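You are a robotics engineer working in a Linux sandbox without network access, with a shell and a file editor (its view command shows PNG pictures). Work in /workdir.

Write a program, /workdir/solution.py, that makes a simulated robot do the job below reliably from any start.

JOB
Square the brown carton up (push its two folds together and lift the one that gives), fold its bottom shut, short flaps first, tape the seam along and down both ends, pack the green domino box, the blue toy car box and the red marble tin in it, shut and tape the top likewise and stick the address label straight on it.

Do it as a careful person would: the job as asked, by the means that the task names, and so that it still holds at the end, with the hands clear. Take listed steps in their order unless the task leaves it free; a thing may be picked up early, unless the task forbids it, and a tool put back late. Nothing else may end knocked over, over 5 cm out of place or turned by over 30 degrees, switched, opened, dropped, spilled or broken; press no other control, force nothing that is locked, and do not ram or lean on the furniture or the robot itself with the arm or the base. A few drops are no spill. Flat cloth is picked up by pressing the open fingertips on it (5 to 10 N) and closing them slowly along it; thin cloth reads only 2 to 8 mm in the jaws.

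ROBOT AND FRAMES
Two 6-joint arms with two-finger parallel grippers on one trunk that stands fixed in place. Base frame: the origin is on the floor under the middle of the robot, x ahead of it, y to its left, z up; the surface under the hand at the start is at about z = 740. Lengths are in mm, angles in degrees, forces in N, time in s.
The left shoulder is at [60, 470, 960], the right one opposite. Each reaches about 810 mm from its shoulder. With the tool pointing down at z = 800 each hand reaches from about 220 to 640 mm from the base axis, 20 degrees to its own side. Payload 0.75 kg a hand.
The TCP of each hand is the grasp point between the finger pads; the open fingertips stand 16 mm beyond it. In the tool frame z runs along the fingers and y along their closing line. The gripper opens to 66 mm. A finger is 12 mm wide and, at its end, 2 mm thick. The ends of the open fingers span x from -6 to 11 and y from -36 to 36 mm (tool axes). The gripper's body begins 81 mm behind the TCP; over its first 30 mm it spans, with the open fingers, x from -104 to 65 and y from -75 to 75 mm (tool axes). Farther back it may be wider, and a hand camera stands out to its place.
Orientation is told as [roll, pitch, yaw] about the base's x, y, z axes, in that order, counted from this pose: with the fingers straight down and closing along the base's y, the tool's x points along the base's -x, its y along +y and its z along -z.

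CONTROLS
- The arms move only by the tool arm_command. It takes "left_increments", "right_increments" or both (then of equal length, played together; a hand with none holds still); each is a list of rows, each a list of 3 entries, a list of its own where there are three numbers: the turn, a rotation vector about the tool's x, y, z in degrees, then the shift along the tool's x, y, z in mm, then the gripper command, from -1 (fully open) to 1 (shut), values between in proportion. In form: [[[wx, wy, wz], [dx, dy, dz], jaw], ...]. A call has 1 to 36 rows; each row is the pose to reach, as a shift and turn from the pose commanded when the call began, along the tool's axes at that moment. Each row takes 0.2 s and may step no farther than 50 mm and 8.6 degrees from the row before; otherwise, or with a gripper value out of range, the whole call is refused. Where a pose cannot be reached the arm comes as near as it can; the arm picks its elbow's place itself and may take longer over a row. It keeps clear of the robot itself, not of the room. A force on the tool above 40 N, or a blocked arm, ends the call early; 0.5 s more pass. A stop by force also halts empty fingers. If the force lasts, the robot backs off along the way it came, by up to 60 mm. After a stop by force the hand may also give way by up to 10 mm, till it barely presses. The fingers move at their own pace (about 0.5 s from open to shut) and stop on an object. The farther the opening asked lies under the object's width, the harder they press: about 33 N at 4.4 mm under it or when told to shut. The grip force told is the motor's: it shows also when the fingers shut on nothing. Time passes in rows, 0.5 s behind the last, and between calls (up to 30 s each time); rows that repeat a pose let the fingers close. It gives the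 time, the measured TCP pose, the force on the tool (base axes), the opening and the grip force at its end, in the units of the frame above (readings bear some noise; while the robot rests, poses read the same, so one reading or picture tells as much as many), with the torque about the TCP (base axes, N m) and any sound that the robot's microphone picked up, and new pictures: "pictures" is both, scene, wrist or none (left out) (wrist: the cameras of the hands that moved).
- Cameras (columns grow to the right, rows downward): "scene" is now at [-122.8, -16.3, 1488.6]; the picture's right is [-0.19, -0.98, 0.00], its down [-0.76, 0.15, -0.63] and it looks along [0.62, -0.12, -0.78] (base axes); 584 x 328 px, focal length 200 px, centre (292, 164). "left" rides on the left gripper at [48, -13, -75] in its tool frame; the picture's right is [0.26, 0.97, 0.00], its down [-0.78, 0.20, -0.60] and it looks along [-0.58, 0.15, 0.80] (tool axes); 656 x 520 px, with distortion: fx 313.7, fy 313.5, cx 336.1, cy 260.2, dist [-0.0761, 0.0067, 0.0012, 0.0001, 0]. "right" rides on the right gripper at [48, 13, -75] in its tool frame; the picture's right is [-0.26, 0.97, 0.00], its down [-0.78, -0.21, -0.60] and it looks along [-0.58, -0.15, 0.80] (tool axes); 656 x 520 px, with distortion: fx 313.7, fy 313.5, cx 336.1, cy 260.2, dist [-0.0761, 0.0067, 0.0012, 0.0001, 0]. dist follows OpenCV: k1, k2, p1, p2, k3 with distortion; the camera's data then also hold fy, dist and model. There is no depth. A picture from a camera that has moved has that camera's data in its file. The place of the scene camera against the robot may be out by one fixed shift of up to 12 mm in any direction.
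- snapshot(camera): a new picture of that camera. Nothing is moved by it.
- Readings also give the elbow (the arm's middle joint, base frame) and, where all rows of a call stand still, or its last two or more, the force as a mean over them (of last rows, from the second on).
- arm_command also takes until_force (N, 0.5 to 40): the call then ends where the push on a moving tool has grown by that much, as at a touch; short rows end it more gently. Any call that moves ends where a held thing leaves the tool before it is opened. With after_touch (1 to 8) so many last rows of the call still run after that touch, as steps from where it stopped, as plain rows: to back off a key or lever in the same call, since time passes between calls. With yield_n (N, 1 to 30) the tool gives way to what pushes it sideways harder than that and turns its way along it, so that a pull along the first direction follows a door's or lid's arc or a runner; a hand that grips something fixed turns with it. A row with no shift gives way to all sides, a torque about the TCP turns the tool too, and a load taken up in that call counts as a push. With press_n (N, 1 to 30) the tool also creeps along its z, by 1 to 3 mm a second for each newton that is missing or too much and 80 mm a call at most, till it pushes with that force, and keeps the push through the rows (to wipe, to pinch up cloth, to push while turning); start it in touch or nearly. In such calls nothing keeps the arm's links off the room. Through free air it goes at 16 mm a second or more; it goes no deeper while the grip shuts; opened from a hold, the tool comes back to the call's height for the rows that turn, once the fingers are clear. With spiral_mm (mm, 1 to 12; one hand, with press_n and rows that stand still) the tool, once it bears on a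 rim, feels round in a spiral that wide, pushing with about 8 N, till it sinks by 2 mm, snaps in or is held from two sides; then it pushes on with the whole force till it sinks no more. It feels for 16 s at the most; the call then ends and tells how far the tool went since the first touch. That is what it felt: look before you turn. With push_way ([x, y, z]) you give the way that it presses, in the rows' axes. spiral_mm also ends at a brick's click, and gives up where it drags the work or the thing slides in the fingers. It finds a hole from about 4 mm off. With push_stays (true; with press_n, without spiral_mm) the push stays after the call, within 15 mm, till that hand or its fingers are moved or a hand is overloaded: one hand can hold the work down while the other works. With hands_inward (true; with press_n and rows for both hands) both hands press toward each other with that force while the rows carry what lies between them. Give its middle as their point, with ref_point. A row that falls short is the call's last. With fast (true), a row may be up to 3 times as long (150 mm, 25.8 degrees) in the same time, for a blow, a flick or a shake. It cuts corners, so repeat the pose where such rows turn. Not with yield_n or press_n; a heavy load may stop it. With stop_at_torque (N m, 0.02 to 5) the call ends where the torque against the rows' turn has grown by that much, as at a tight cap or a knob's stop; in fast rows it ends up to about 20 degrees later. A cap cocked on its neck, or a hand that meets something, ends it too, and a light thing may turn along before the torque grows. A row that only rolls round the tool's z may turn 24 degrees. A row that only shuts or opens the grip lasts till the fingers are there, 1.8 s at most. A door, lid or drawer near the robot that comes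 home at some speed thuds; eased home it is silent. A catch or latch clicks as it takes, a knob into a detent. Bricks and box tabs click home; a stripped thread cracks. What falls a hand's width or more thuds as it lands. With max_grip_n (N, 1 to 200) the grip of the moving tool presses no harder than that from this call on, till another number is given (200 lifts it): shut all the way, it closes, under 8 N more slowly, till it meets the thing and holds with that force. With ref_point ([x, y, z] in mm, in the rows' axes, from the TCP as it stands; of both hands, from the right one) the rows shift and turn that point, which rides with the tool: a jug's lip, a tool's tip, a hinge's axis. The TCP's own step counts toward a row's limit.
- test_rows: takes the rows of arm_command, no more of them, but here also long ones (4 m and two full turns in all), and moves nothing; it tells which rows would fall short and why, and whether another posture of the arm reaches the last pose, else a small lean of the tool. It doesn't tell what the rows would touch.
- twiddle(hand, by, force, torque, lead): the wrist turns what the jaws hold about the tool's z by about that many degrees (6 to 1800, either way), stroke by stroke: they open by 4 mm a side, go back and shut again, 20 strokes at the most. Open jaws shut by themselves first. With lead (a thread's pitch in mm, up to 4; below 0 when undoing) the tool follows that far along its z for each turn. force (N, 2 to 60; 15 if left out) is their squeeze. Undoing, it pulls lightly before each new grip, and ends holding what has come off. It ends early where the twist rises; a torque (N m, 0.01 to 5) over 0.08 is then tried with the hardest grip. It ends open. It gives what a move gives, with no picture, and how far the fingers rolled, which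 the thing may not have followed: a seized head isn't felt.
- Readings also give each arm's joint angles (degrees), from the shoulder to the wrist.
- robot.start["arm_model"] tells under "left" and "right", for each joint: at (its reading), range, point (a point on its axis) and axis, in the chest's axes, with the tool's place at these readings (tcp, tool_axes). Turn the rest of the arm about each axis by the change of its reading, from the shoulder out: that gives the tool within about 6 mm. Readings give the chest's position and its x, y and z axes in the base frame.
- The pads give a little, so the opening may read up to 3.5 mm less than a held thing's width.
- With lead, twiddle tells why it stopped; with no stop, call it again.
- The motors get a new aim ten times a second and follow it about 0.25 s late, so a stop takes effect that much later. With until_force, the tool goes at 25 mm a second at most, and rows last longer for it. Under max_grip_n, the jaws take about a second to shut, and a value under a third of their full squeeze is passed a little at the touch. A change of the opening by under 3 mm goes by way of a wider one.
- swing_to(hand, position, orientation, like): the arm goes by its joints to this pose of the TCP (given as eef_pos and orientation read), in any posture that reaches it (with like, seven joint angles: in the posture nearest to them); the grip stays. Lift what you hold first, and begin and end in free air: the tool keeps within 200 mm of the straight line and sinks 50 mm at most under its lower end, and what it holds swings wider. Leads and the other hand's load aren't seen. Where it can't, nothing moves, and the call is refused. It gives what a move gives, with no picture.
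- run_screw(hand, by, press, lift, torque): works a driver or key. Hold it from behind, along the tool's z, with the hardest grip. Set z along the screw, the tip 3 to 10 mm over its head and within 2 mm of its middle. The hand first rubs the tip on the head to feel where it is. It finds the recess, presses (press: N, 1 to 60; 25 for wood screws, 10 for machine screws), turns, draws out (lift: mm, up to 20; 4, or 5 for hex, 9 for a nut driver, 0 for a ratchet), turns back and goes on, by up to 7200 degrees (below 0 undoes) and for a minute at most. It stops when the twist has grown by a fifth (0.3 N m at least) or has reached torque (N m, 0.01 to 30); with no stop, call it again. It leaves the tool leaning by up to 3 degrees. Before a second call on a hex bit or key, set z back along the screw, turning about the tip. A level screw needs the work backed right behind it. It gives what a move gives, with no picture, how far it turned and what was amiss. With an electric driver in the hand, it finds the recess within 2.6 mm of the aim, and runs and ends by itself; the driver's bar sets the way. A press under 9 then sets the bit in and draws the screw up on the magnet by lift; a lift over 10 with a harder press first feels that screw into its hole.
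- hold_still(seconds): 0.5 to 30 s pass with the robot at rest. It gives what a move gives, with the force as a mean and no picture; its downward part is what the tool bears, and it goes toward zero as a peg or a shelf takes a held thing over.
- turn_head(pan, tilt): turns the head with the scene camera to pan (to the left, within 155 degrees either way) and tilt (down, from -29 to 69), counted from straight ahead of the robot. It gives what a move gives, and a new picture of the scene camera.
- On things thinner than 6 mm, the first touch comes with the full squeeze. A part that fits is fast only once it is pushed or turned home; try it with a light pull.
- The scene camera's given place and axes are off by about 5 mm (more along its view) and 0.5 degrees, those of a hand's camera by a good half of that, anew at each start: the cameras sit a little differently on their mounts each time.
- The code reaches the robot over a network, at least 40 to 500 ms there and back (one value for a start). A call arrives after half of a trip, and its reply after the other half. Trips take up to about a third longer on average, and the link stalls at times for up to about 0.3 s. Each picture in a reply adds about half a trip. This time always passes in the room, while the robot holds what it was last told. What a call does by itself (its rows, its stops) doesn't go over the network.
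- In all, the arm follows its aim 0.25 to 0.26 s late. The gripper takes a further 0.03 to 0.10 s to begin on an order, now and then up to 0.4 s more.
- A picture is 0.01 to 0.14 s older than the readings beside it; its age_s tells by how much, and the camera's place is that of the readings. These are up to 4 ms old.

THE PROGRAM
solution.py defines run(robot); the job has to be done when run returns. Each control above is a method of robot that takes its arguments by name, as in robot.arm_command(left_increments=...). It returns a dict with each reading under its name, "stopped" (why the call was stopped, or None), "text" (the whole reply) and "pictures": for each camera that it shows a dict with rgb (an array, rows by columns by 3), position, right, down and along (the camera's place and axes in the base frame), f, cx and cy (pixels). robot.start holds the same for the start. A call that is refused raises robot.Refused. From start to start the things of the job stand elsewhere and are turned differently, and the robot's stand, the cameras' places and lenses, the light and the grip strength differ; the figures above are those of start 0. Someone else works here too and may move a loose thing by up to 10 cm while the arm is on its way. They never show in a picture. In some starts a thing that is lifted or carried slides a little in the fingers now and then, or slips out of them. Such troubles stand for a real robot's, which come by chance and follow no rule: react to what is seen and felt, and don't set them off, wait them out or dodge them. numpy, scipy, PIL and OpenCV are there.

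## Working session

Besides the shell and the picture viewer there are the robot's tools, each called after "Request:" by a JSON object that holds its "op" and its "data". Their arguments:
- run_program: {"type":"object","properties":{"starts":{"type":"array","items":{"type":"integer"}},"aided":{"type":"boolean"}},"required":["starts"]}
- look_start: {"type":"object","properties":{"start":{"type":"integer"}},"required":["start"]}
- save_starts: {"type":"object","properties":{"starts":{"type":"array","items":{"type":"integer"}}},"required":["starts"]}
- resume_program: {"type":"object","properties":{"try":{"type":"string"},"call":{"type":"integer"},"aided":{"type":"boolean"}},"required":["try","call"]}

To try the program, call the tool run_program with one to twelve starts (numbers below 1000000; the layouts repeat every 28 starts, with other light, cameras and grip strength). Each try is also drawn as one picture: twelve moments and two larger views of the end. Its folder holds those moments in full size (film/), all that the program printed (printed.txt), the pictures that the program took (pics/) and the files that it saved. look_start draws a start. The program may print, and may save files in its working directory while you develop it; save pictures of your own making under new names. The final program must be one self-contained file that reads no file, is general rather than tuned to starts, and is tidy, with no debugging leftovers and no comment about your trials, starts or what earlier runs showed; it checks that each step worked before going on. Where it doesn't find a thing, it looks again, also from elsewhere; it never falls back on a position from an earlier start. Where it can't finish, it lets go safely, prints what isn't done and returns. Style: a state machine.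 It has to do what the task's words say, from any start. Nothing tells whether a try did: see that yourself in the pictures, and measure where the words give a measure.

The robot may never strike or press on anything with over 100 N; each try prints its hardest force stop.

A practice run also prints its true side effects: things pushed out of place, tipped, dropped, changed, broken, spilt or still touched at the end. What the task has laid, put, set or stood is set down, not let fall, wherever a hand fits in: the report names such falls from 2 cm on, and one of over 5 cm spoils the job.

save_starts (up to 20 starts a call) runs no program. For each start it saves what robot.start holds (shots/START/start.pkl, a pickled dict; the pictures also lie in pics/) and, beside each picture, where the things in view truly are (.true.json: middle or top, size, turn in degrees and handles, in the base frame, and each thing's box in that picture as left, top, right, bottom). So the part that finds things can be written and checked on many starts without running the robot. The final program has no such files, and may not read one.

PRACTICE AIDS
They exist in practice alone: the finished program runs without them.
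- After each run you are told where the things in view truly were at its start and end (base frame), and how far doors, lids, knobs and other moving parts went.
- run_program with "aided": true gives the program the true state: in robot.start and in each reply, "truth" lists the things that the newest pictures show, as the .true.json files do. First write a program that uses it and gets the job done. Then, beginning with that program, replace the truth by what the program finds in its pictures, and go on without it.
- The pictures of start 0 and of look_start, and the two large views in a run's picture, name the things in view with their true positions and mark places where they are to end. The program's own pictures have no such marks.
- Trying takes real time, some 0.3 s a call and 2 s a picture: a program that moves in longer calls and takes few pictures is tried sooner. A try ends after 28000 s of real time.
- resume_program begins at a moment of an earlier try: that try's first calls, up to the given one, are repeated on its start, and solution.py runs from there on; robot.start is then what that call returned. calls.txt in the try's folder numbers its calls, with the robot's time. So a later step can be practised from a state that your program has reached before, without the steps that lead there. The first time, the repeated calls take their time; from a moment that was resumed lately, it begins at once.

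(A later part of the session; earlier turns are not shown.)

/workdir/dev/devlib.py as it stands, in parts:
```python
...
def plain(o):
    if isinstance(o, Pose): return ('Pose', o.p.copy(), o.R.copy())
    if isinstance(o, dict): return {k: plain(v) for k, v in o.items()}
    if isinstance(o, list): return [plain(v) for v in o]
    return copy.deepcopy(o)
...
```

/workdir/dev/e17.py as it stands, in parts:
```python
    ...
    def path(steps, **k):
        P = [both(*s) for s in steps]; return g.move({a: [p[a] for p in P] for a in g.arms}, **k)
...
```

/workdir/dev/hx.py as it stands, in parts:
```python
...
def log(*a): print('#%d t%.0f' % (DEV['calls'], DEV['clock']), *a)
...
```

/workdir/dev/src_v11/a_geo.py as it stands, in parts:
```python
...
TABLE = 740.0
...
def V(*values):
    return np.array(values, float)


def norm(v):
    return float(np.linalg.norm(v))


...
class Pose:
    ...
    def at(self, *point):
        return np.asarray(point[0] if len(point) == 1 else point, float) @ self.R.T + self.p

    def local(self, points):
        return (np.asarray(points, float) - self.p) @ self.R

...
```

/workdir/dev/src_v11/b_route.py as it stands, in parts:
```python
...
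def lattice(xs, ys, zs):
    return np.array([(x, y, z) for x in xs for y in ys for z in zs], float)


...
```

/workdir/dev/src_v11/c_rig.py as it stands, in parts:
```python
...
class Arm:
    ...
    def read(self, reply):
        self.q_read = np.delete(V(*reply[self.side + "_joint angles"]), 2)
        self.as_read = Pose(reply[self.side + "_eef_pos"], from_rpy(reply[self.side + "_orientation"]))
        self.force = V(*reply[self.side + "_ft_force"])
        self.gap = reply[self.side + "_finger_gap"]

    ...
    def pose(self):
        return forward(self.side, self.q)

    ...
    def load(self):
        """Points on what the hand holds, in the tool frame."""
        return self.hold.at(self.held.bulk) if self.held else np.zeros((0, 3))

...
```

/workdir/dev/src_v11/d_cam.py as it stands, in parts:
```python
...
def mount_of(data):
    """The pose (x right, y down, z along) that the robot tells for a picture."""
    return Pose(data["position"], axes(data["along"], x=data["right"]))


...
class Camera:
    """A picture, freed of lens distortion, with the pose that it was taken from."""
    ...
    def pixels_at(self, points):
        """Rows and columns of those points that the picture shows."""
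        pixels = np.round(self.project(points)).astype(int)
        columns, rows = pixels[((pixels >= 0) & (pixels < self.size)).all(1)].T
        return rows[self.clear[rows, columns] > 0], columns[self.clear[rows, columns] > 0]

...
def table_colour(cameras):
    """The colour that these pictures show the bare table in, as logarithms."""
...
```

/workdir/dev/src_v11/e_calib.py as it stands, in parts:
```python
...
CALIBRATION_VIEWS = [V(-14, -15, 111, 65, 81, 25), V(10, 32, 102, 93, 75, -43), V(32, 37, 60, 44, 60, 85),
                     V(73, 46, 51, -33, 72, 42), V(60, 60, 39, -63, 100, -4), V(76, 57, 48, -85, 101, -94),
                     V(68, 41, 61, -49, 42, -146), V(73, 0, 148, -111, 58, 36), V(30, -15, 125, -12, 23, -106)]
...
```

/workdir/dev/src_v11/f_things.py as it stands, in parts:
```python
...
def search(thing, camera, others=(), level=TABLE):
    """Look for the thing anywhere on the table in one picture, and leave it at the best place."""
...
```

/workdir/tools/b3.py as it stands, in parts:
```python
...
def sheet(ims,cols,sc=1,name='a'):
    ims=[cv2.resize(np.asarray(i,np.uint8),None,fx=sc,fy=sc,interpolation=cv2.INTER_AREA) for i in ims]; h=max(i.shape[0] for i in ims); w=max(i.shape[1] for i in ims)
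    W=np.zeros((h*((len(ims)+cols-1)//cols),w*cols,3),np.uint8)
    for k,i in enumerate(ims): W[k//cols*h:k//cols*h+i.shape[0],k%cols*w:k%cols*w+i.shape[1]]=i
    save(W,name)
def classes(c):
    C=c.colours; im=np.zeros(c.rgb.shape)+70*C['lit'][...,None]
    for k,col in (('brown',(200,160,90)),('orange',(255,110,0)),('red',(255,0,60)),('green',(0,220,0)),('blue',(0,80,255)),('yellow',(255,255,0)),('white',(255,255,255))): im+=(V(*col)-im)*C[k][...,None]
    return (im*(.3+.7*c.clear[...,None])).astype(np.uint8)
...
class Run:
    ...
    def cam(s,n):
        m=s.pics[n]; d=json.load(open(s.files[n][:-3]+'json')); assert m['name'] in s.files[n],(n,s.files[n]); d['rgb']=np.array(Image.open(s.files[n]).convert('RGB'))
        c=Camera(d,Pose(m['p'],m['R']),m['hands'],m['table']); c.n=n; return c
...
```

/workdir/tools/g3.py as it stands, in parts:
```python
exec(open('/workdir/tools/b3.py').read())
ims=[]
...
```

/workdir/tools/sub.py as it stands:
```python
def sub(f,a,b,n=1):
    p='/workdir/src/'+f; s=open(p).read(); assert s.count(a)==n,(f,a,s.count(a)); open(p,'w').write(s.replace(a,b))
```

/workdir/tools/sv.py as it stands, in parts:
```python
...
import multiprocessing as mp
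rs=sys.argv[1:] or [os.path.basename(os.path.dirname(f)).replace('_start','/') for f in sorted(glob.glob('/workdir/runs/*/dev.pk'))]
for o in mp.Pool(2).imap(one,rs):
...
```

View /workdir/view/a.png

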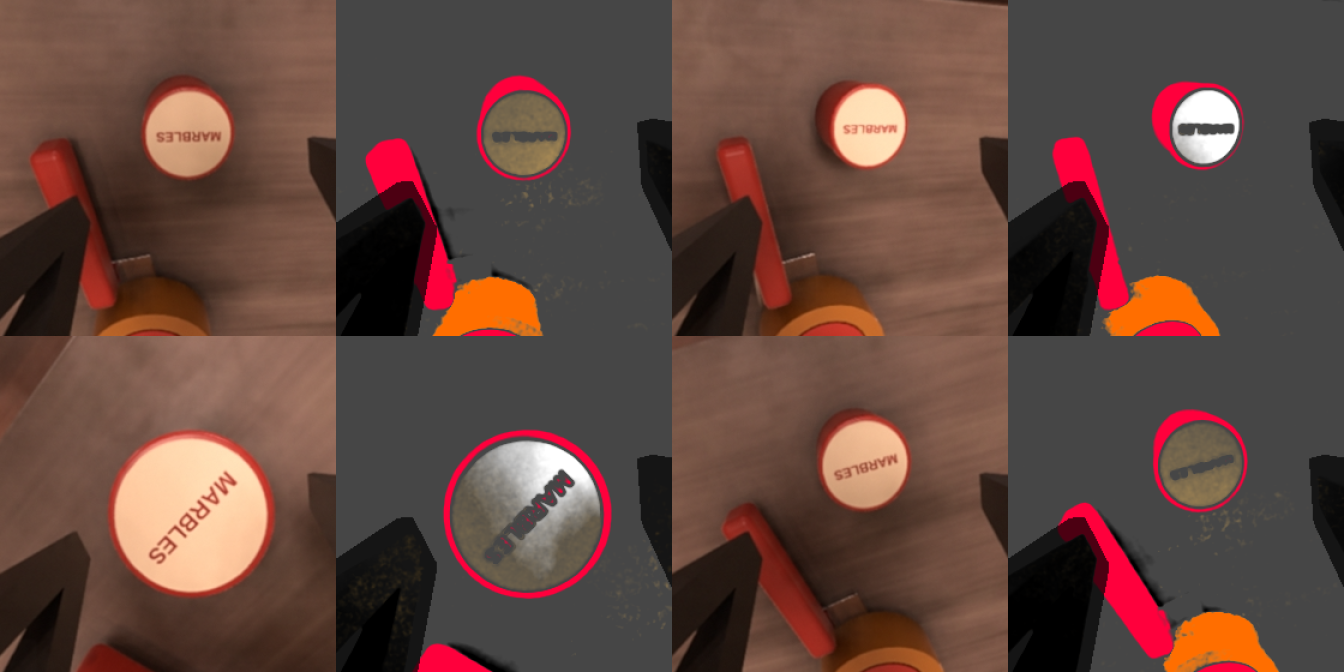

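```bash
cd /workdir && cat > /tmp/t2.py <<'E'
exec(open('/workdir/tools/b3.py').read())
import collections
np.set_printoptions(precision=2)
Q=collections.defaultdict(list)
ds=[d for d in sorted(glob.glob('/workdir/runs/*/dev.pk')) if int(d.split('/')[-2][:3])>=85]
print(len(ds),len({d.split('start')[1] for d in ds}))
for d in ds:
    r=d.split('/')[-2].replace('_start','/')
    try:
        R=Run(r)
        for f in R.fits:
            nm=re.search(rb'name\x94\x8c.([a-z ]+)',f['after']).group(1).decode()
            w=R.pics[f['pics'][0]]['where'].split(':')[0].split()[0]
            if f['match'][1]>.3: Q[nm,w,f['by']].append((f['match'][0],r,f['n']))
    except Exception as e: print(r,repr(e)[:60])
for k,v in sorted(Q.items()):
    v.sort(); q=V(*[x[0] for x in v])
    if len(v)>8: print(*k,len(v),np.percentile(q,[3,10,50]),' '.join('%.2f:%s:%d'%x for x in v[:3]))
E
python3 /tmp/t2.py 2>&1 | tail -70
```

```text
086/45 AttributeError("'NoneType' object has no attribute 'group'")
086/46 AttributeError("'NoneType' object has no attribute 'group'")
086/49 AttributeError("'NoneType' object has no attribute 'group'")
086/51 AttributeError("'NoneType' object has no attribute 'group'")
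086/54 AttributeError("'NoneType' object has no attribute 'group'")
087/56 AttributeError("'NoneType' object has no attribute 'group'")
087/58 AttributeError("'NoneType' object has no attribute 'group'")
087/59 AttributeError("'NoneType' object has no attribute 'group'")
087/63 AttributeError("'NoneType' object has no attribute 'group'")
087/65 AttributeError("'NoneType' object has no attribute 'group'")
087/66 AttributeError("'NoneType' object has no attribute 'group'")
087/67 AttributeError("'NoneType' object has no attribute 'group'")
087/68 AttributeError("'NoneType' object has no attribute 'group'")
087/69 AttributeError("'NoneType' object has no attribute 'group'")
087/70 AttributeError("'NoneType' object has no attribute 'group'")
087/71 AttributeError("'NoneType' object has no attribute 'group'")
087/75 AttributeError("'NoneType' object has no attribute 'group'")
089/100 AttributeError("'NoneType' object has no attribute 'group'")
089/112 AttributeError("'NoneType' object has no attribute 'group'")
089/113 AttributeError("'NoneType' object has no attribute 'group'")
089/114 AttributeError("'NoneType' object has no attribute 'group'")
089/115 AttributeError("'NoneType' object has no attribute 'group'")
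089/116 AttributeError("'NoneType' object has no attribute 'group'")
089/117 AttributeError("'NoneType' object has no attribute 'group'")
089/118 AttributeError("'NoneType' object has no attribute 'group'")
089/119 AttributeError("'NoneType' object has no attribute 'group'")
089/120 AttributeError("'NoneType' object has no attribute 'group'")
089/121 AttributeError("'NoneType' object has no attribute 'group'")
089/122 AttributeError("'NoneType' object has no attribute 'group'")
093/109 AttributeError("'NoneType' object has no attribute 'group'")
093/119 AttributeError("'NoneType' object has no attribute 'group'")
093/7 AttributeError("'NoneType' object has no attribute 'group'")
095/8 AttributeError("'NoneType' object has no attribute 'group'")
096/0 AttributeError("'NoneType' object has no attribute 'group'")
096/10 AttributeError("'NoneType' object has no attribute 'group'")
096/8 AttributeError("'NoneType' object has no attribute 'group'")
097/8 AttributeError("'NoneType' object has no attribute 'group'")
098/0 AttributeError("'NoneType' object has no attribute 'group'")
098/3 AttributeError("'NoneType' object has no attribute 'group'")
099/0 AttributeError("'NoneType' object has no attribute 'group'")
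099/10 AttributeError("'NoneType' object has no attribute 'group'")
099/21 AttributeError("'NoneType' object has no attribute 'group'")
099/3 AttributeError("'NoneType' object has no attribute 'group'")
100/0 AttributeError("'NoneType' object has no attribute 'group'")
100/17 AttributeError("'NoneType' object has no attribute 'group'")
100/3 AttributeError("'NoneType' object has no attribute 'group'")
101/0 AttributeError("'NoneType' object has no attribute 'group'")
101/10 AttributeError("'NoneType' object has no attribute 'group'")
101/17 AttributeError("'NoneType' object has no attribute 'group'")
104/161 AttributeError("'NoneType' object has no attribute 'group'")
104/164 AttributeError("'NoneType' object has no attribute 'group'")
104/165 AttributeError("'NoneType' object has no attribute 'group'")
104/166 AttributeError("'NoneType' object has no attribute 'group'")
carton fold_bottom_ends has_moved 74 [0.57 0.7  0.81] 0.55:095/10:122 0.55:099/10:122 0.57:098/10:120
carton fold_sides has_moved 74 [0.64 0.76 0.87] 0.62:099/10:144 0.63:096/10:140 0.64:097/10:144
carton hold_shut confirm 30 [0.8  0.82 0.87] 0.77:086/45:170 0.80:089/122:164 0.82:087/67:179
carton hold_shut has_moved 30 [0.78 0.79 0.86] 0.77:089/112:158 0.78:093/7:165 0.78:087/68:173
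carton inspect confirm 604 [0.78 0.82 0.87] 0.73:098/10:117 0.73:097/10:121 0.73:099/10:119
carton loosen has_moved 75 [0.89 0.9  0.92] 0.88:086/46:64 0.89:086/32:55 0.89:087/69:65
carton make_room has_moved 45 [0.89 0.9  0.93] 0.89:086/46:51 0.89:087/68:51 0.89:086/33:51
carton square confirm 86 [0.72 0.74 0.81] 0.68:104/165:89 0.72:093/109:87 0.72:089/100:111
carton square has_moved 87 [0.8  0.85 0.91] 0.79:100/17:130 0.79:099/17:121 0.79:096/8:113
carton stand_up has_moved 74 [0.76 0.77 0.81] 0.75:089/112:110 0.75:087/69:119 0.75:093/109:106
carton turn_over has_moved 24 [0.78 0.81 0.87] 0.75:086/24:239 0.80:086/33:241 0.81:104/164:253
tape gun fetch_gun confirm 30 [0.8  0.8  0.86] 0.79:101/0:194 0.80:093/119:165 0.80:089/117:162
tape gun fetch_gun has_moved 30 [0.82 0.83 0.86] 0.82:086/45:175 0.82:087/67:185 0.83:101/0:199
tape gun hold_shut confirm 145 [0.   0.28 0.83] -0.04:098/24:263 -0.03:098/24:364 -0.01:098/24:247
tape gun right_gun confirm 48 [0.76 0.77 0.83] 0.70:099/17:326 0.76:096/24:195 0.76:096/24:187
tape gun right_gun has_moved 47 [0.62 0.77 0.85] 0.45:099/24:272 0.62:098/0:160 0.63:097/0:160
tape gun tape confirm 29 [0.79 0.81 0.84] 0.78:089/114:189 0.79:089/100:207 0.81:090/100:202
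```

```bash
cd /workdir && sed -i "s/nm=re.search.*/nm=next(x for x in ('carton','tape gun','marble tin','domino box','toy car box','label') if x.encode() in f['after'])/; s/>=85/>=80/" /tmp/t2.py && python3 /tmp/t2.py 2>&1 | grep -v "^carton \(fold_b\|loosen\|make\|square\|stand\|turn\)" | tail -40 | cut -c1-170; sed -n 690,750p src/h_job.py
```

```text
113 65
carton check_label confirm 56 [0.91 0.92 0.94] 0.90:089/122:470 0.90:087/69:494 0.91:084/5:486
carton close_gap confirm 9 [0.81 0.84 0.88] 0.79:101/10:423 0.86:101/0:441 0.86:101/17:464
carton close_gap has_moved 9 [0.89 0.93 0.96] 0.88:101/10:412 0.94:093/109:338 0.96:093/7:341
carton fold_sides has_moved 110 [0.64 0.74 0.87] 0.62:099/10:144 0.63:096/10:140 0.64:097/10:144
carton fold_top confirm 72 [0.74 0.81 0.92] 0.70:086/36:357 0.74:083/10:344 0.74:084/22:356
carton fold_top has_moved 222 [0.75 0.81 0.93] 0.71:101/10:446 0.72:086/36:352 0.72:086/36:360
carton hold_shut confirm 178 [0.82 0.84 0.88] 0.73:104/161:179 0.77:086/45:170 0.80:084/19:176
carton hold_shut has_moved 179 [0.76 0.82 0.91] 0.70:083/13:166 0.70:083/10:154 0.72:084/13:163
carton inspect confirm 1530 [0.78 0.81 0.87] 0.71:083/1:134 0.71:083/13:235 0.71:084/13:233
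carton pack has_moved 225 [0.83 0.88 0.95] 0.79:101/10:393 0.79:083/1:340 0.80:083/10:308
carton stick_label has_moved 56 [0.89 0.91 0.93] 0.89:084/17:484 0.89:101/10:540 0.90:089/115:538
domino box inspect confirm 27 [0.95 0.96 1.  ] 0.95:085/10:67 0.95:085/10:75 0.95:085/25:97
domino box pack confirm 195 [0.97 1.   1.  ] 0.95:089/114:253 0.95:089/114:262 0.95:104/164:268
domino box pack has_moved 109 [0.98 1.   1.  ] 0.12:082/8:265 0.70:083/6:314 0.86:093/109:245
label inspect confirm 17 [0.92 0.99 1.  ] 0.86:085/10:57 0.98:085/10:75 0.99:085/10:67
label pack confirm 75 [0.97 0.99 1.  ] 0.95:086/34:272 0.96:086/54:249 0.97:087/56:265
label stick_label confirm 77 [0.38 0.99 0.99] 0.15:083/6:507 0.20:083/6:502 0.37:083/6:529
marble tin hold_shut confirm 42 [0.85 0.87 0.97] 0.33:084/19:164 0.85:104/161:169 0.86:084/13:161
marble tin inspect confirm 15 [0.71 0.77 0.84] 0.67:085/10:147 0.75:085/7:154 0.78:085/7:144
marble tin pack confirm 185 [0.32 0.37 0.91] 0.22:104/161:454 0.26:104/161:520 0.27:087/58:317
marble tin pack has_moved 87 [0.01 0.04 0.99] 0.01:104/161:341 0.01:104/161:441 0.01:104/161:375
marble tin right_gun confirm 31 [0.88 0.9  0.94] 0.87:099/10:234 0.88:099/10:255 0.88:099/10:206
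tape gun fetch_gun confirm 178 [0.8  0.83 0.86] 0.78:082/0:427 0.79:086/54:171 0.79:082/0:203
tape gun fetch_gun has_moved 177 [0.81 0.82 0.85] 0.80:084/19:404 0.80:104/166:195 0.80:084/19:182
tape gun hold_shut confirm 339 [0.21 0.45 0.85] -0.04:098/24:263 -0.03:098/24:364 -0.01:098/24:247
tape gun pack confirm 39 [0.83 0.84 0.9 ] 0.83:104/161:471 0.83:104/161:326 0.83:104/161:371
tape gun right_gun confirm 156 [0.35 0.53 0.81] 0.02:099/21:251 0.04:099/10:201 0.05:099/21:193
tape gun right_gun has_moved 121 [0.41 0.62 0.82] 0.12:099/10:198 0.18:099/10:252 0.22:099/10:239
tape gun tape confirm 170 [0.81 0.82 0.85] 0.78:089/114:189 0.79:089/100:207 0.79:084/22:177
toy car box inspect confirm 22 [0.83 0.84 0.99] 0.80:085/10:78 0.84:085/10:104 0.84:085/10:96
toy car box pack confirm 234 [0.82 0.86 0.99] 0.00:084/22:277 0.00:087/71:279 0.74:082/14:305
toy car box pack has_moved 84 [0.96 1.   1.  ] 0.00:084/22:274 0.42:087/71:276 0.94:082/14:299
        left, right, sticker = self.left, self.right, self.label

        def pinch(frame, twist, back=0):
            tool = Pose((0, -36, 72), Rx(-25) @ Rz(twist) @ axes(V(0, 1, 0), x=V(1, 0, 0)))
            return frame @ tool.shifted(0, 0, -16 - back)

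        def presser(along, rise):
            return hand(top, (along, 0, rise), slant(20, -0.9, 0.44), (-1, 0, 0))

        self.locate(sticker, left)
        self.carton.print_colours = ["white"]
        feeder = sticker.pose
        twist = self.roomiest((0, 10, -10, 18, -18, 26, -26, 34, -34),
                              lambda t: [{left: pinch(feeder, t, back)} for back in (45, 0)], sticker, enough=24)
        self.travel(left, pinch(feeder, twist, 45), pinch(feeder, twist), jaw=jaw_for(30))
        self.settle(left, within=1.5)
        self.move({left: pinch(feeder, twist)}, step=6)
        self.settle(left, within=1.5)
        self.grip({left: SHUT})
        taken_at = left.q
        self.move({left: pinch(feeder.shifted(0, 0, 15), twist)}, step=3)
        self.move({left: pinch(feeder.shifted(0, -15, 45), twist)}, step=5)
        self.move({left: pinch(feeder.shifted(0, -45, 120), twist)}, step=10)
        left.held, left.hold, self.taken_at = Thing("label", label, ["white"]), pinch(ORIGIN, twist).inv(), taken_at
        for _ in range(3):
            top = self.carton.pose.shifted(0, -LABEL_ASIDE, self.crease + CARD / 2)
            laid = top @ Pose((8, 0, 36 - 72), Rz(-90))
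            self.travel(left, pinch(laid + 75 * UP, twist), pinch(laid, twist))
            if not self.has_moved(self.carton, self.picture(), 10):
                break
        self.move({left: pinch(laid + 20 * UP, twist)}, step=10)
        self.settle(left, within=1.5)
        self.move({left: pinch(laid, twist)}, step=4)
        left.held = None
        self.travel(right, presser(32, 35), presser(32, 0), jaw=jaw_for(50))
        self.move({right: presser(32, 1)}, step=6)
        self.press({right: -8 * UP})
        self.move({left: left.goal + 5 * UP}, jaws={left: [jaw_for(12)]}, hold=2)
        self.move({left: pinch(laid + 5 * UP, twist, 30)}, step=4)
        self.move({left: left.goal.shifted(0, 0, -40) + 70 * UP})
        self.park(left)
        for along in (0, -34):
            self.move({right: [right.goal + 30 * UP, presser(along, 30)]}, push={right: NO_PUSH})
            self.move({right: presser(along, 1)}, step=6)
            self.press({right: -8 * UP})
        self.move({right: right.goal + 60 * UP}, push={right: NO_PUSH})
        return "check_label"

    def check_label(self):
        """The label has to lie on the carton, in line with its edges."""
        camera = self.view(self.right, self.carton.pose.at(0, 0, self.crease), V(-20, -40, 260))
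        self.confirm(self.carton, [camera], on_table(15, 8, *0 * self.carton.angles))
        top = self.carton.pose.shifted(0, 0, self.crease + CARD / 2)
        stuck = Thing("label", partial(cuboid, *LABEL, 0.2), ["white"], yaws=top.yaw + np.arange(45, 136, 10))
        match = search(stuck, camera, level=top.p[2])
        if match.quality < 0.5 or np.abs(top.local(stuck.pose.p)).max() > FLANK:
            return "inspect"
        if abs(wrap(stuck.pose.yaw - top.yaw, 90)) > 10:
            print("Not done: the label is on the carton, but not straight.")
        self.park()
        return "done"
```

```bash
cd /workdir && python3 - <<'E'
import sys; sys.path.insert(0,'tools')
from sub import sub
print(open('tools/sub.py').read())
E
cat > /tmp/t3.py <<'E'
exec(open('/workdir/tools/b3.py').read())
np.set_printoptions(precision=2)
ims=[]
for r,n in (('083/6',502),('083/6',507),('083/6',529),('087/58',317),('084/19',164),('085/10',147)):
    R=Run(r); c=R.cam(n); ims+=[c.rgb[:400,100:560],classes(c)[:400,100:560]]; print(r,n,R.pics[n]['name'],np.exp(c.table_colour)-3)
sheet(ims,4,.75)
E
python3 /tmp/t3.py
```

```text
def sub(f,a,b,n=1):
    p='/workdir/src/'+f; s=open(p).read(); assert s.count(a)==n,(f,a,s.count(a)); open(p,'w').write(s.replace(a,b))
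Traceback (most recent call last):
  File "/tmp/t3.py", line 5, in <module>
    R=Run(r); c=R.cam(n); ims+=[c.rgb[:400,100:560],classes(c)[:400,100:560]]; print(r,n,R.pics[n]['name'],np.exp(c.table_colour)-3)
                ~~~~~^^^
  File "<string>", line 29, in cam
KeyError: 502
```

View /workdir/view/a.png

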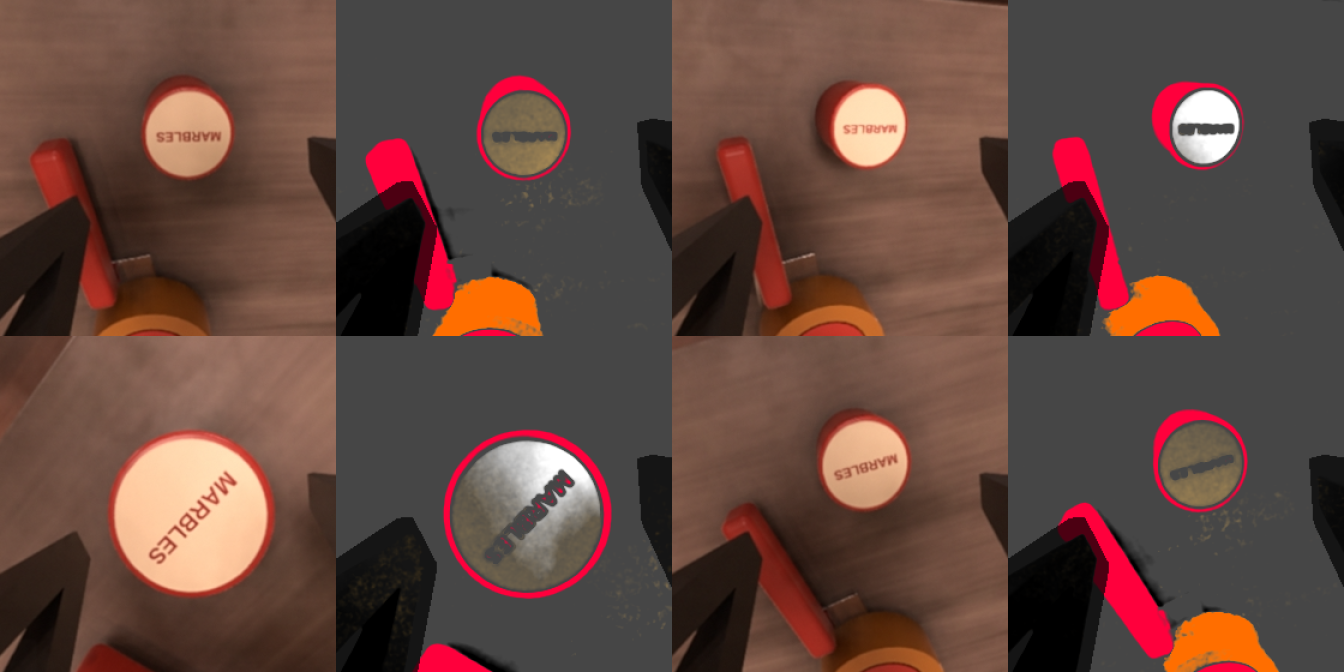

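```bash
cd /workdir && md5sum solution.py && cat > /tmp/t3.py <<'E'
exec(open('/workdir/tools/b3.py').read())
np.set_printoptions(precision=2)
ims=[]
for r,n in (('083/6',502),('083/6',507),('083/6',529),('087/58',317),('084/19',164),('085/10',147)):
    R=Run(r); n=[f for f in R.fits if f['n']==n][0]['pics'][0]
    c=R.cam(n); ims+=[c.rgb[:400,100:560],classes(c)[:400,100:560]]; print(r,n,R.pics[n]['name'],np.exp(c.table_colour)-3)
sheet(ims,4,.75)
E
python3 /tmp/t3.py
```

```text
fa22fe77ab016a68715e7eea90baaf6e  solution.pyTraceback (most recent call last):
  File "/tmp/t3.py", line 6, in <module>
    c=R.cam(n); ims+=[c.rgb[:400,100:560],classes(c)[:400,100:560]]; print(r,n,R.pics[n]['name'],np.exp(c.table_colour)-3)
  File "<string>", line 29, in cam
KeyError: 502
```

View /workdir/view/a.png

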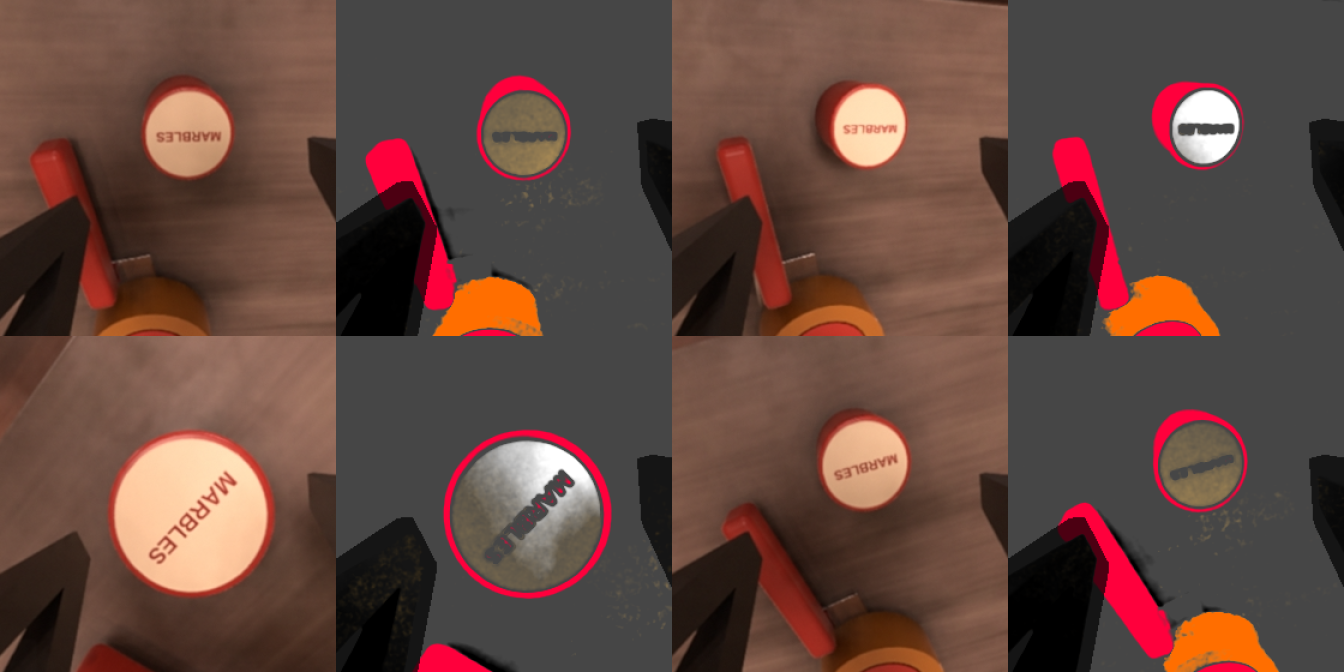

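```bash
cd /workdir && for r in 080 081 082 083 084 085 086 087 089 090 093 101 104; do echo -n "$r: "; for d in runs/${r}_*; do echo -n "$(ls $d/pics 2>/dev/null | grep -c png) "; done; echo; done; df -h /workdir | tail -1; grep -v "^ \|^>" runs/083_start6/printed.txt | grep -i "label\|Not done" | cut -c1-160 | head -12; tools/sum 083 | grep "^6:"; tools/sum 084 | grep "^6:"
```

```text
080: 0 0 0 
081: 0 0 0 
082: 0 0 0 0 0 0 
083: 0 0 0 0 0 0 0 0 0 0 0 0 
084: 0 0 0 0 0 0 0 0 0 0 0 0 
085: 0 0 0 
086: 0 0 0 0 0 0 0 0 0 0 0 0 
087: 0 0 0 0 0 0 0 0 0 0 0 0 
089: 0 0 0 0 0 0 0 0 0 0 0 0 
090: 0 
093: 115 113 109 113 
101: 133 132 140 
104: 160 118 113 121 
/dev/vda        252G  5.9G   76G   8% /
#500 t1236   -> stick_label 0.6 0.7 0.6 0.7 0.7 0.7 0.7 0.7 0.7 0.6 0.8 0.9 0.8 nan nan 0.7 0.7 0.7 0.7 0.7 0.7 0.7 0.7 0.7 0.6 0.6 dom [-29 -50  25] 2/0 toy [-
#500 t1236 == stick_label [411 -75] -40 [-1 95 95 90 90] | truth [ 354 -143  792] yaw 139.0 tilt 90 bb=90 bt=90 bw=91 fb=90 ft=90 lb=90 lt=93 lw=89 rb=90 rt=90 
#502 t1241    confirm label q0.20 s1.00 d [ -6 -11   0] [ 0  0 19] err [  1 -25 -28]
#507 t1254    confirm label q0.15 s0.97 d [-7 35  0] [ 0  0 51] err [  0 -12 -28]
#512 t1263    confirm label q0.52 s1.00 d [-2 26  0] [ 0  0 -6] err [  3  -1 -28]
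stick_label: the label is not clear to see
#522 t1279 == stick_label [411 -75] -41 [-1 95 95 90 90] | truth [ 354 -143  792] yaw 139.0 tilt 90 bb=90 bt=90 bw=91 fb=90 ft=90 lb=90 lt=93 lw=89 rb=90 rt=90 
#524 t1284    confirm label q0.39 s0.94 d [ 1 39  0] [  0   0 -18] err [  4 -12 -28]
#529 t1295    confirm label q0.37 s0.86 d [-2 42  0] [ 0  0 -6] err [  6 -22 -28]
#534 t1305    confirm label q0.50 s1.00 d [-1 24  0] [ 0  0 -5] err [  2  -2 -28]
stick_label: the label is not clear to see
6: lo sq83 up fb fs hs g T195 s37 ct to P267 <<pack: stopped in row 5 (left hand): the force on the tool passed its limit at 40 N (the readings are from afte>> REC273 P283 <<pack: stopped in row 5 (left hand): the force on the tool passed its limit at 40 N (the readings are from afte>> REC289 P299 P338 P367 ft395 hs g T456 ct L500 <<stick_label: the label is not clear to see>> REC515 L522 <<stick_label: the label is not clear to see>> REC537 end537
6: lo sq83 up fb fs hs g T194 s72 ct to P259 P307 P336 ft364 hs g T424 s72 ct L470 cl DONE lab [ -5  -4 105] -1/0 end507
```

```bash
cd /workdir && cat > tools/plain.py <<'E'
# approximate cameras for runs of the plain file (told poses, hands' mask borrowed from a dev run)
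exec(open('/workdir/tools/b3.py').read())
np.set_printoptions(precision=2,suppress=True,linewidth=160)
_R=Run('104/161'); HANDS={}
for s in ('left','right'):
    c=_R.cam([n for n,p in _R.pics.items() if p['name']==s][1]); HANDS[s]=[c.pose.local(h) for h in c.hands if np.linalg.norm(c.pose.local(h),axis=1).max()<200]
class Plain:
    def __init__(s,d):
        s.d=d; s.fs=[f for f in sorted(glob.glob(d+'/pics/*.png')) if '/000_' not in f]; s.tc={}
        s.meta={f:json.load(open(f[:-3]+'json')) for f in s.fs}
        for side in HANDS: s.tc[side]=table_colour([s.cam(f) for f in [f for f in s.fs if side in f[-10:]][:len(CALIBRATION_VIEWS)]])
    def cam(s,f):
        d=dict(s.meta[f],rgb=np.array(Image.open(f).convert('RGB'))); side=f.split('_')[-1][:-4]; P=mount_of(d)
        return Camera(d,P,[P.at(h) for h in HANDS[side]],s.tc.get(side))
E
cat > /tmp/t4.py <<'E'
exec(open('/workdir/tools/plain.py').read())
# collect right-hand pictures that show the tin close by, on the table
out=[]
for d in sorted(glob.glob('/workdir/runs/10[23]_*')):
    P=Plain(d); got=[]
    for f in P.fs:
        if 'right' not in f[-10:] or int(f.split('/')[-1][:3])<250: continue
        m=P.meta[f]
        if m['position'][1]>-250 or m['position'][2]>1060: continue
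        c=P.cam(f); g=cv2.cvtColor(c.rgb,cv2.COLOR_RGB2GRAY)[60:330,220:450]
        k=cv2.HoughCircles(cv2.GaussianBlur(g,None,1),cv2.HOUGH_GRADIENT_ALT,1.5,50,param1=200,param2=.85,minRadius=22,maxRadius=90)
        if k is not None and g[int(k[0,0,1]),int(k[0,0,0])]>0:
            x,y,r=k[0,0]; yy,xx=np.mgrid[:520,:656]; mk=np.hypot(xx-x-220,yy-y-60)<r*.85
            L=np.log(c.rgb[mk]+3.)-c.table_colour; w=L[:,0]-L[:,1]; sc=np.percentile(L.max(1)-2.5*np.maximum(w,-.14),55)
            if np.median(w)<.2: got.append((f,x+220,y+60,r,sc))
    got=got[:6]; out+=[(d,P.tc)+g for g in got]
    print(d[-3:],np.exp(P.tc['right'][1]).round(),np.exp(P.tc['left'][1]).round(),' '.join('%s:r%d:%.2f'%(g[0].split('/')[-1][:3],g[3],g[4]) for g in got))
pickle.dump(out,open('/tmp/tins.pk','wb'))
E
time python3 /tmp/t4.py
```

```text
147 89.0 86.0 330:r35:0.93 333:r65:1.08
148 95.0 97.0 355:r35:0.91 360:r67:1.00
149 85.0 82.0 344:r35:0.90 347:r66:0.97
150 83.0 88.0 338:r35:1.02 341:r67:1.21
151 92.0 96.0 344:r36:0.95 347:r67:0.93
152 81.0 90.0 347:r35:0.81 351:r67:0.98
153 70.0 70.0 385:r35:1.06 388:r67:1.27
154 84.0 98.0 381:r35:0.94 386:r66:0.99
155 67.0 76.0 346:r35:1.07 349:r71:1.19 370:r35:1.06 373:r71:1.12
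156 82.0 77.0 382:r35:1.02 385:r62:1.06
157 72.0 80.0 361:r35:0.89 364:r64:0.98
158 90.0 89.0 373:r35:0.99 376:r63:0.96
159 80.0 86.0 350:r35:0.99 353:r64:0.94
160 84.0 86.0 376:r35:0.87 379:r72:1.08
161 82.0 85.0 373:r35:0.68 378:r31:1.28 381:r63:0.71 384:r35:0.73 389:r31:1.25 392:r63:0.91
162 86.0 81.0 339:r35:0.89 344:r70:0.95
163 67.0 75.0 373:r35:0.94 378:r64:1.05
164 92.0 99.0 383:r35:0.98 386:r68:1.32
165 78.0 87.0 427:r36:0.94 430:r63:1.02
166 104.0 97.0 385:r35:1.05 388:r62:1.10
167 77.0 79.0 343:r34:1.01 346:r65:1.18
170 66.0 72.0 347:r35:0.99 352:r69:1.30
173 75.0 81.0 361:r35:0.94 365:r63:1.13
174 91.0 88.0 378:r35:1.04 382:r63:0.95
real	0m12.799s
user	0m12.968s
sys	0m0.466s
```

```bash
cd /workdir && cat > /tmp/t5.py <<'E'
exec(open('/workdir/tools/plain.py').read())
f=lambda t:'%3.0f %.2f %.2f'%(np.exp(t[1]),t[0]-t[1],t[2]-t[1])
for s in (161,164,165,166):
    R=Run('104/%d'%s); P=Plain('/workdir/runs/103_start%d'%s)
    for nm in ('left','right'):
        t=[p['table'] for p in R.pics.values() if p['name']==nm][-1]; print(s,nm,f(t),'| approx',f(P.tc[nm]))
R=Run('104/161'); ns=[n for n,p in R.pics.items() if p['name']=='right'][:len(CALIBRATION_VIEWS)]; t=[p['table'] for p in R.pics.values() if p['name']=='right'][-1]
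ims=[]; points = lattice(np.linspace(300, 700, 40), np.linspace(-560, 420, 60), (TABLE,))
for n in ns:
    c=R.cam(n); im=c.rgb.copy(); r,k=c.pixels_at(points); L=np.log(c.rgb[r,k]+3.); near=np.linalg.norm(L[:,[0,2]]-L[:,1:2]-(t[[0,2]]-t[1]),axis=1)<.05
    for y,x,m in zip(r,k,near): cv2.circle(im,(int(x),int(y)),2 if m else 1,(0,255,0) if m else (0,0,255),-1)
    ims.append(im)
sheet(ims,4,.55)
T=[]
for d in sorted(glob.glob('/workdir/runs/*/dev.pk')):
    if int(d.split('/')[-2][:3])>=84:
        D=pickle.load(open(d,'rb'))
        for nm in ('left','right','scene'):
            t=[p['table'] for p in D['pics'].values() if p['name']==nm]
            if t and t[-1] is not None: t=t[-1]; T.append((nm,d.split('/')[-2].split('start')[1],np.exp(t[1]),t[0]-t[1],t[2]-t[1]))
for nm in ('left','right','scene'):
    A=np.array(list({x[1]:x[2:] for x in T if x[0]==nm}.values())); print(nm,len(A)); print(np.percentile(A,[0,10,50,90,100],axis=0).T)
E
python3 /tmp/t5.py
```

```text
161 left  84 0.15 -0.08 | approx  85 0.15 -0.08
161 right 115 0.21 -0.12 | approx  82 0.21 -0.12
164 left  98 0.15 -0.09 | approx  99 0.15 -0.09
164 right  91 0.13 -0.09 | approx  92 0.13 -0.09
165 left  85 0.12 -0.10 | approx  87 0.11 -0.08
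165 right  78 0.09 -0.08 | approx  78 0.10 -0.08
166 left  97 0.19 -0.16 | approx  97 0.19 -0.16
166 right 103 0.17 -0.17 | approx 104 0.17 -0.17
left 58
[[ 62.    67.7   82.    96.3  107.  ]
 [  0.04   0.11   0.16   0.19   0.23]
 [ -0.21  -0.17  -0.12  -0.08  -0.05]]
right 58
[[ 62.    72.    83.   100.6  118.  ]
 [  0.09   0.1    0.15   0.2    0.25]
 [ -0.17  -0.16  -0.12  -0.08  -0.03]]
scene 58
[[ 63.    71.    83.   101.3  128.  ]
 [  0.05   0.11   0.16   0.19   0.21]
 [ -0.2   -0.17  -0.12  -0.07  -0.03]]
```

View /workdir/view/a.png

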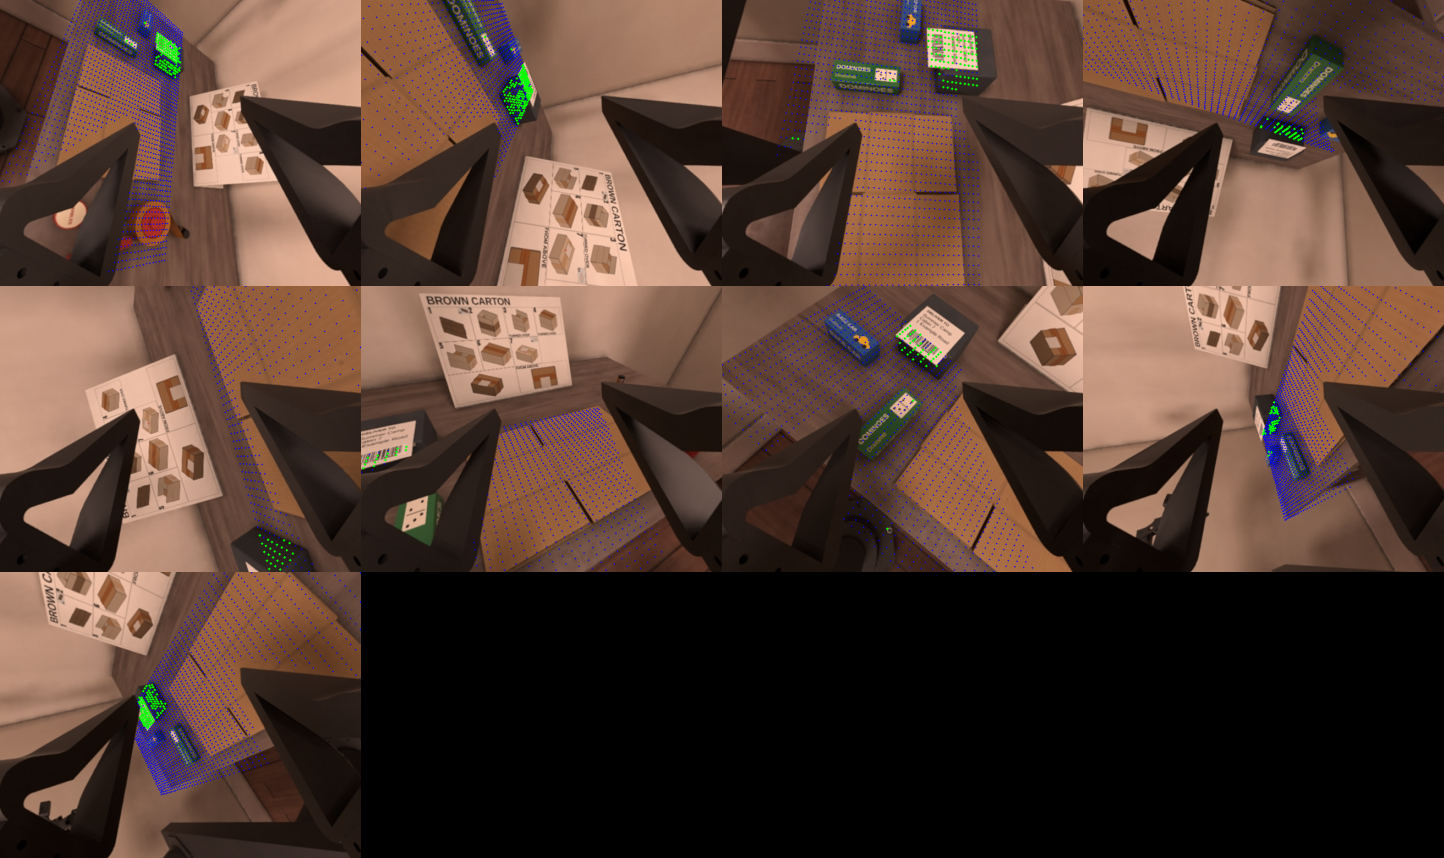

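```bash
cd /workdir && ls shots | wc -l && cat > /tmp/t6.py <<'E'
exec(open('/workdir/tools/plain.py').read())
from scipy.spatial import cKDTree
points = lattice(np.linspace(300, 700, 40), np.linspace(-560, 420, 60), (TABLE,))
logs=lambda cs: np.log(np.vstack([c.rgb[c.pixels_at(points)] for c in cs])+3.)
D={}
for d in sorted(glob.glob('/workdir/runs/10[23]_*')):
    P=Plain(d)
    for side in HANDS: D[d[-3:],side]=logs([P.cam(f) for f in [f for f in P.fs if side in f[-10:]][:len(CALIBRATION_VIEWS)]])
    f=[f for f in P.fs if 'scene' in f[-10:]][0]; m=dict(P.meta[f],rgb=np.array(Image.open(f).convert('RGB'))); _R.use()
    D[d[-3:],'scene']=logs([Camera(m,mount_of(m),[p for p in _R.pics.values() if p['name']=='scene'][0]['hands'])])
for d in sorted(glob.glob('/workdir/runs/*/dev.pk')):
    r=d.split('/')[-2].replace('_start','/')
    if int(r[:3])>=93 and glob.glob(d[:-6]+'pics/*png'):
        R=Run(r)
        for nm in ('left','right','scene'):
            ns=[n for n,p in R.pics.items() if p['name']==nm and p['where'].startswith('calib')]
            if ns: D['d'+r[4:],nm]=logs([R.cam(n) for n in ns])
pickle.dump(D,open('/tmp/logs.pk','wb'))
rows=[]
for k,L in D.items():
    T=L[:,[0,2]]-L[:,1:2]; S=T[::max(1,len(T)//1200)]; den=cKDTree(S).query_ball_point(S,.05,return_length=True)/len(S)
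    modes=[]; left=np.ones(len(S),bool)
    for _ in range(3):
        i=np.argmax(den*left); modes.append((*S[i],den[i])); left&=np.linalg.norm(S-S[i],axis=1)>.11
    modes=sorted(modes[:2],key=lambda m:-m[1])+modes[2:]
    blue=T[:,1]-T[:,0]; pct=(blue<modes[0][1]-modes[0][0]).mean()
    rows.append((k,np.r_[modes[0],np.subtract(modes[1],(*modes[0][:2],0)),np.subtract(modes[2],(*modes[0][:2],0)),pct]))
for nm in ('left','right','scene'):
    A=np.array([r for k,r in rows if k[1]==nm]); print(nm,len(A)); print(np.percentile(A,[0,10,50,90,100],axis=0))
E
time python3 /tmp/t6.py; sed -n 118,154p src/e_calib.py; head -16 src/a_geo.py
```

```text
28
left 39
[[ 0.07 -0.18  0.29  0.08 -0.26  0.28 -0.16 -0.09  0.03  0.51]
 [ 0.11 -0.16  0.3   0.08 -0.26  0.32 -0.14  0.04  0.03  0.65]
 [ 0.15 -0.11  0.35  0.1  -0.25  0.39 -0.1   0.05  0.06  0.74]
 [ 0.18 -0.07  0.4   0.11 -0.24  0.43 -0.09  0.09  0.12  0.8 ]
 [ 0.2  -0.05  0.45  0.12 -0.23  0.44  0.06  0.1   0.14  0.84]]
right 39
[[ 0.08 -0.2   0.38  0.08 -0.26  0.14 -0.15  0.03  0.04  0.45]
 [ 0.1  -0.18  0.38  0.09 -0.26  0.16 -0.14  0.05  0.05  0.51]
 [ 0.14 -0.12  0.42  0.1  -0.25  0.31 -0.12  0.08  0.07  0.6 ]
 [ 0.21 -0.08  0.5   0.11 -0.24  0.34 -0.1   0.11  0.13  0.68]
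 [ 0.34 -0.04  0.56  0.12 -0.23  0.37 -0.1   0.13  0.15  0.72]]
scene 39
[[ 0.09 -0.2   0.42  0.04 -0.25  0.21 -0.21 -0.14  0.02  0.48]
 [ 0.12 -0.18  0.44  0.05 -0.25  0.24 -0.14 -0.12  0.03  0.52]
 [ 0.15 -0.12  0.47  0.07 -0.24  0.25  0.02 -0.05  0.04  0.58]
 [ 0.2  -0.08  0.52  0.09 -0.22  0.26  0.08  0.09  0.08  0.67]
 [ 0.22 -0.05  0.54  0.12 -0.2   0.28  0.2   0.15  0.1   0.72]]
    """Points of the bare table, each found as the height at which the pictures agree about its grain."""
    greys = [np.log(cv2.cvtColor(camera.rgb, cv2.COLOR_RGB2GRAY) + np.float32(8)) for camera in cameras]
    grains = [np.clip(cv2.GaussianBlur(grey, None, 1) - cv2.GaussianBlur(grey, None, 4), -0.04, 0.04) for grey in greys]
    across, rises = np.linspace(-30, 30, 31), np.arange(-12.0, 12.1)
    stack = lattice(across, across, rises).reshape(-1, len(rises), 3).transpose(1, 0, 2)
    points = []
    for middle in lattice(range(280, 720, 60), range(-580, 440, 60), (TABLE,)):
        patches = []
        for camera, grain in zip(cameras, grains):
            seen = camera.pixels_at(middle + stack[len(rises) // 2])
            if len(seen[0]) == stack.shape[1] and norm(camera.pose.p - middle) < 650:
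                tints = np.log(camera.rgb[seen] + 3.0) - camera.table_colour
                if np.mean((np.ptp(tints, axis=1) < 0.15) & (np.abs(tints[:, 1]) < 0.5)) > 0.95:
                    patch = cv2.remap(grain, camera.project(middle + stack).astype(np.float32), None, cv2.INTER_LINEAR)
                    patches.append(patch / (np.linalg.norm(patch, axis=1, keepdims=True) + 1e-6))
        if len(patches) >= 2:
            likeness = ((np.sum(patches, axis=0) ** 2).sum(1) / len(patches) - 1) / (len(patches) - 1)
            best = likeness.argmax()
            if 3 < best < len(rises) - 4 and likeness[best] > max(0.3, 0.06 + likeness[[best - 4, best + 4]].max()):
                points.append(middle + UP * rises[best])
    return np.array(points).reshape(-1, 3)


def level(rig, cameras):
    """Tilt and raise all that is calibrated, so that the table comes out level and at its known height."""
    middle, points = V(450, -80, TABLE), table_heights(cameras)
    terms, heights = np.column_stack([points[:, :2] - middle[:2], np.ones(len(points))]), points[:, 2] - TABLE
    plane = np.zeros(3)
    for scale in (8, 4, 2, 1.5, 1.5):
        weighted = terms.T / (1 + ((heights - terms @ plane) / scale) ** 2)
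        plane = np.linalg.solve(weighted @ terms + np.diag(V(0.003, 0.003, 2) ** -2), weighted @ heights)
    correction = ORIGIN.turned(np.degrees(V(-plane[1], plane[0], 0)), middle) - UP * plane[2]
    rig.head = correction @ rig.head
    for side in BASE:
        BASE[side] = correction @ BASE[side]
    for camera in cameras:
        camera.pose = correction @ camera.pose
"""Make up a flat carton, pack it, tape it shut and label it, with two soft arms.

The file goes from the bottom up: geometry, arm kinematics, route finding, moving the arms (Rig), cameras,
calibration, the things and how they are found, handling any loose thing (Bench), and the state machine (Job).

    calibrate > survey > make_room > loosen > square > stand_up
    > fold_bottom_ends > fold_sides > hold_shut > fetch_gun > tape > check_tape > turn_over
    > pack > check_packed (for each thing)
    > close_gap > fold_top > hold_shut > fetch_gun > tape > check_tape > stick_label > check_label

Between the steps, inspect looks at the carton and chooses the next one, which may be the same again, or shift.
Any trouble leads to recover, and from there to inspect; a tape gun that has fallen on a wrong side, to right_gun.
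Lengths are in mm, angles in degrees, forces in N.
"""
import re
from collections import Counter, namedtuple
real	0m32.427s
user	0m34.100s
sys	0m1.833s
```

Request:
{"op": "save_starts", "data": {"starts": [1000,1001,1002,1003,1004,1005,1006,1007,1008,1009,1010,1011,1012,1013,1014,1015,1016,1017,1018,1019]}}

```text
shots/1000: start.pkl, pics/000_scene.true.json, pics/000_right.true.json, pics/000_left.true.json
shots/1001: start.pkl, pics/000_scene.true.json, pics/000_right.true.json, pics/000_left.true.json
shots/1002: start.pkl, pics/000_scene.true.json, pics/000_right.true.json, pics/000_left.true.json
shots/1003: start.pkl, pics/000_scene.true.json, pics/000_right.true.json, pics/000_left.true.json
shots/1004: start.pkl, pics/000_scene.true.json, pics/000_right.true.json, pics/000_left.true.json
shots/1005: start.pkl, pics/000_scene.true.json, pics/000_right.true.json, pics/000_left.true.json
shots/1006: start.pkl, pics/000_scene.true.json, pics/000_right.true.json, pics/000_left.true.json
shots/1007: start.pkl, pics/000_scene.true.json, pics/000_right.true.json, pics/000_left.true.json
shots/1008: start.pkl, pics/000_scene.true.json, pics/000_right.true.json, pics/000_left.true.json
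shots/1009: start.pkl, pics/000_scene.true.json, pics/000_right.true.json, pics/000_left.true.json
shots/1010: start.pkl, pics/000_scene.true.json, pics/000_right.true.json, pics/000_left.true.json
shots/1011: start.pkl, pics/000_scene.true.json, pics/000_right.true.json, pics/000_left.true.json
shots/1012: start.pkl, pics/000_scene.true.json, pics/000_right.true.json, pics/000_left.true.json
shots/1013: start.pkl, pics/000_scene.true.json, pics/000_right.true.json, pics/000_left.true.json
shots/1014: start.pkl, pics/000_scene.true.json, pics/000_right.true.json, pics/000_left.true.json
shots/1015: start.pkl, pics/000_scene.true.json, pics/000_right.true.json, pics/000_left.true.json
shots/1016: start.pkl, pics/000_scene.true.json, pics/000_right.true.json, pics/000_left.true.json
shots/1017: start.pkl, pics/000_scene.true.json, pics/000_right.true.json, pics/000_left.true.json
shots/1018: start.pkl, pics/000_scene.true.json, pics/000_right.true.json, pics/000_left.true.json
shots/1019: start.pkl, pics/000_scene.true.json, pics/000_right.true.json, pics/000_left.true.json
```

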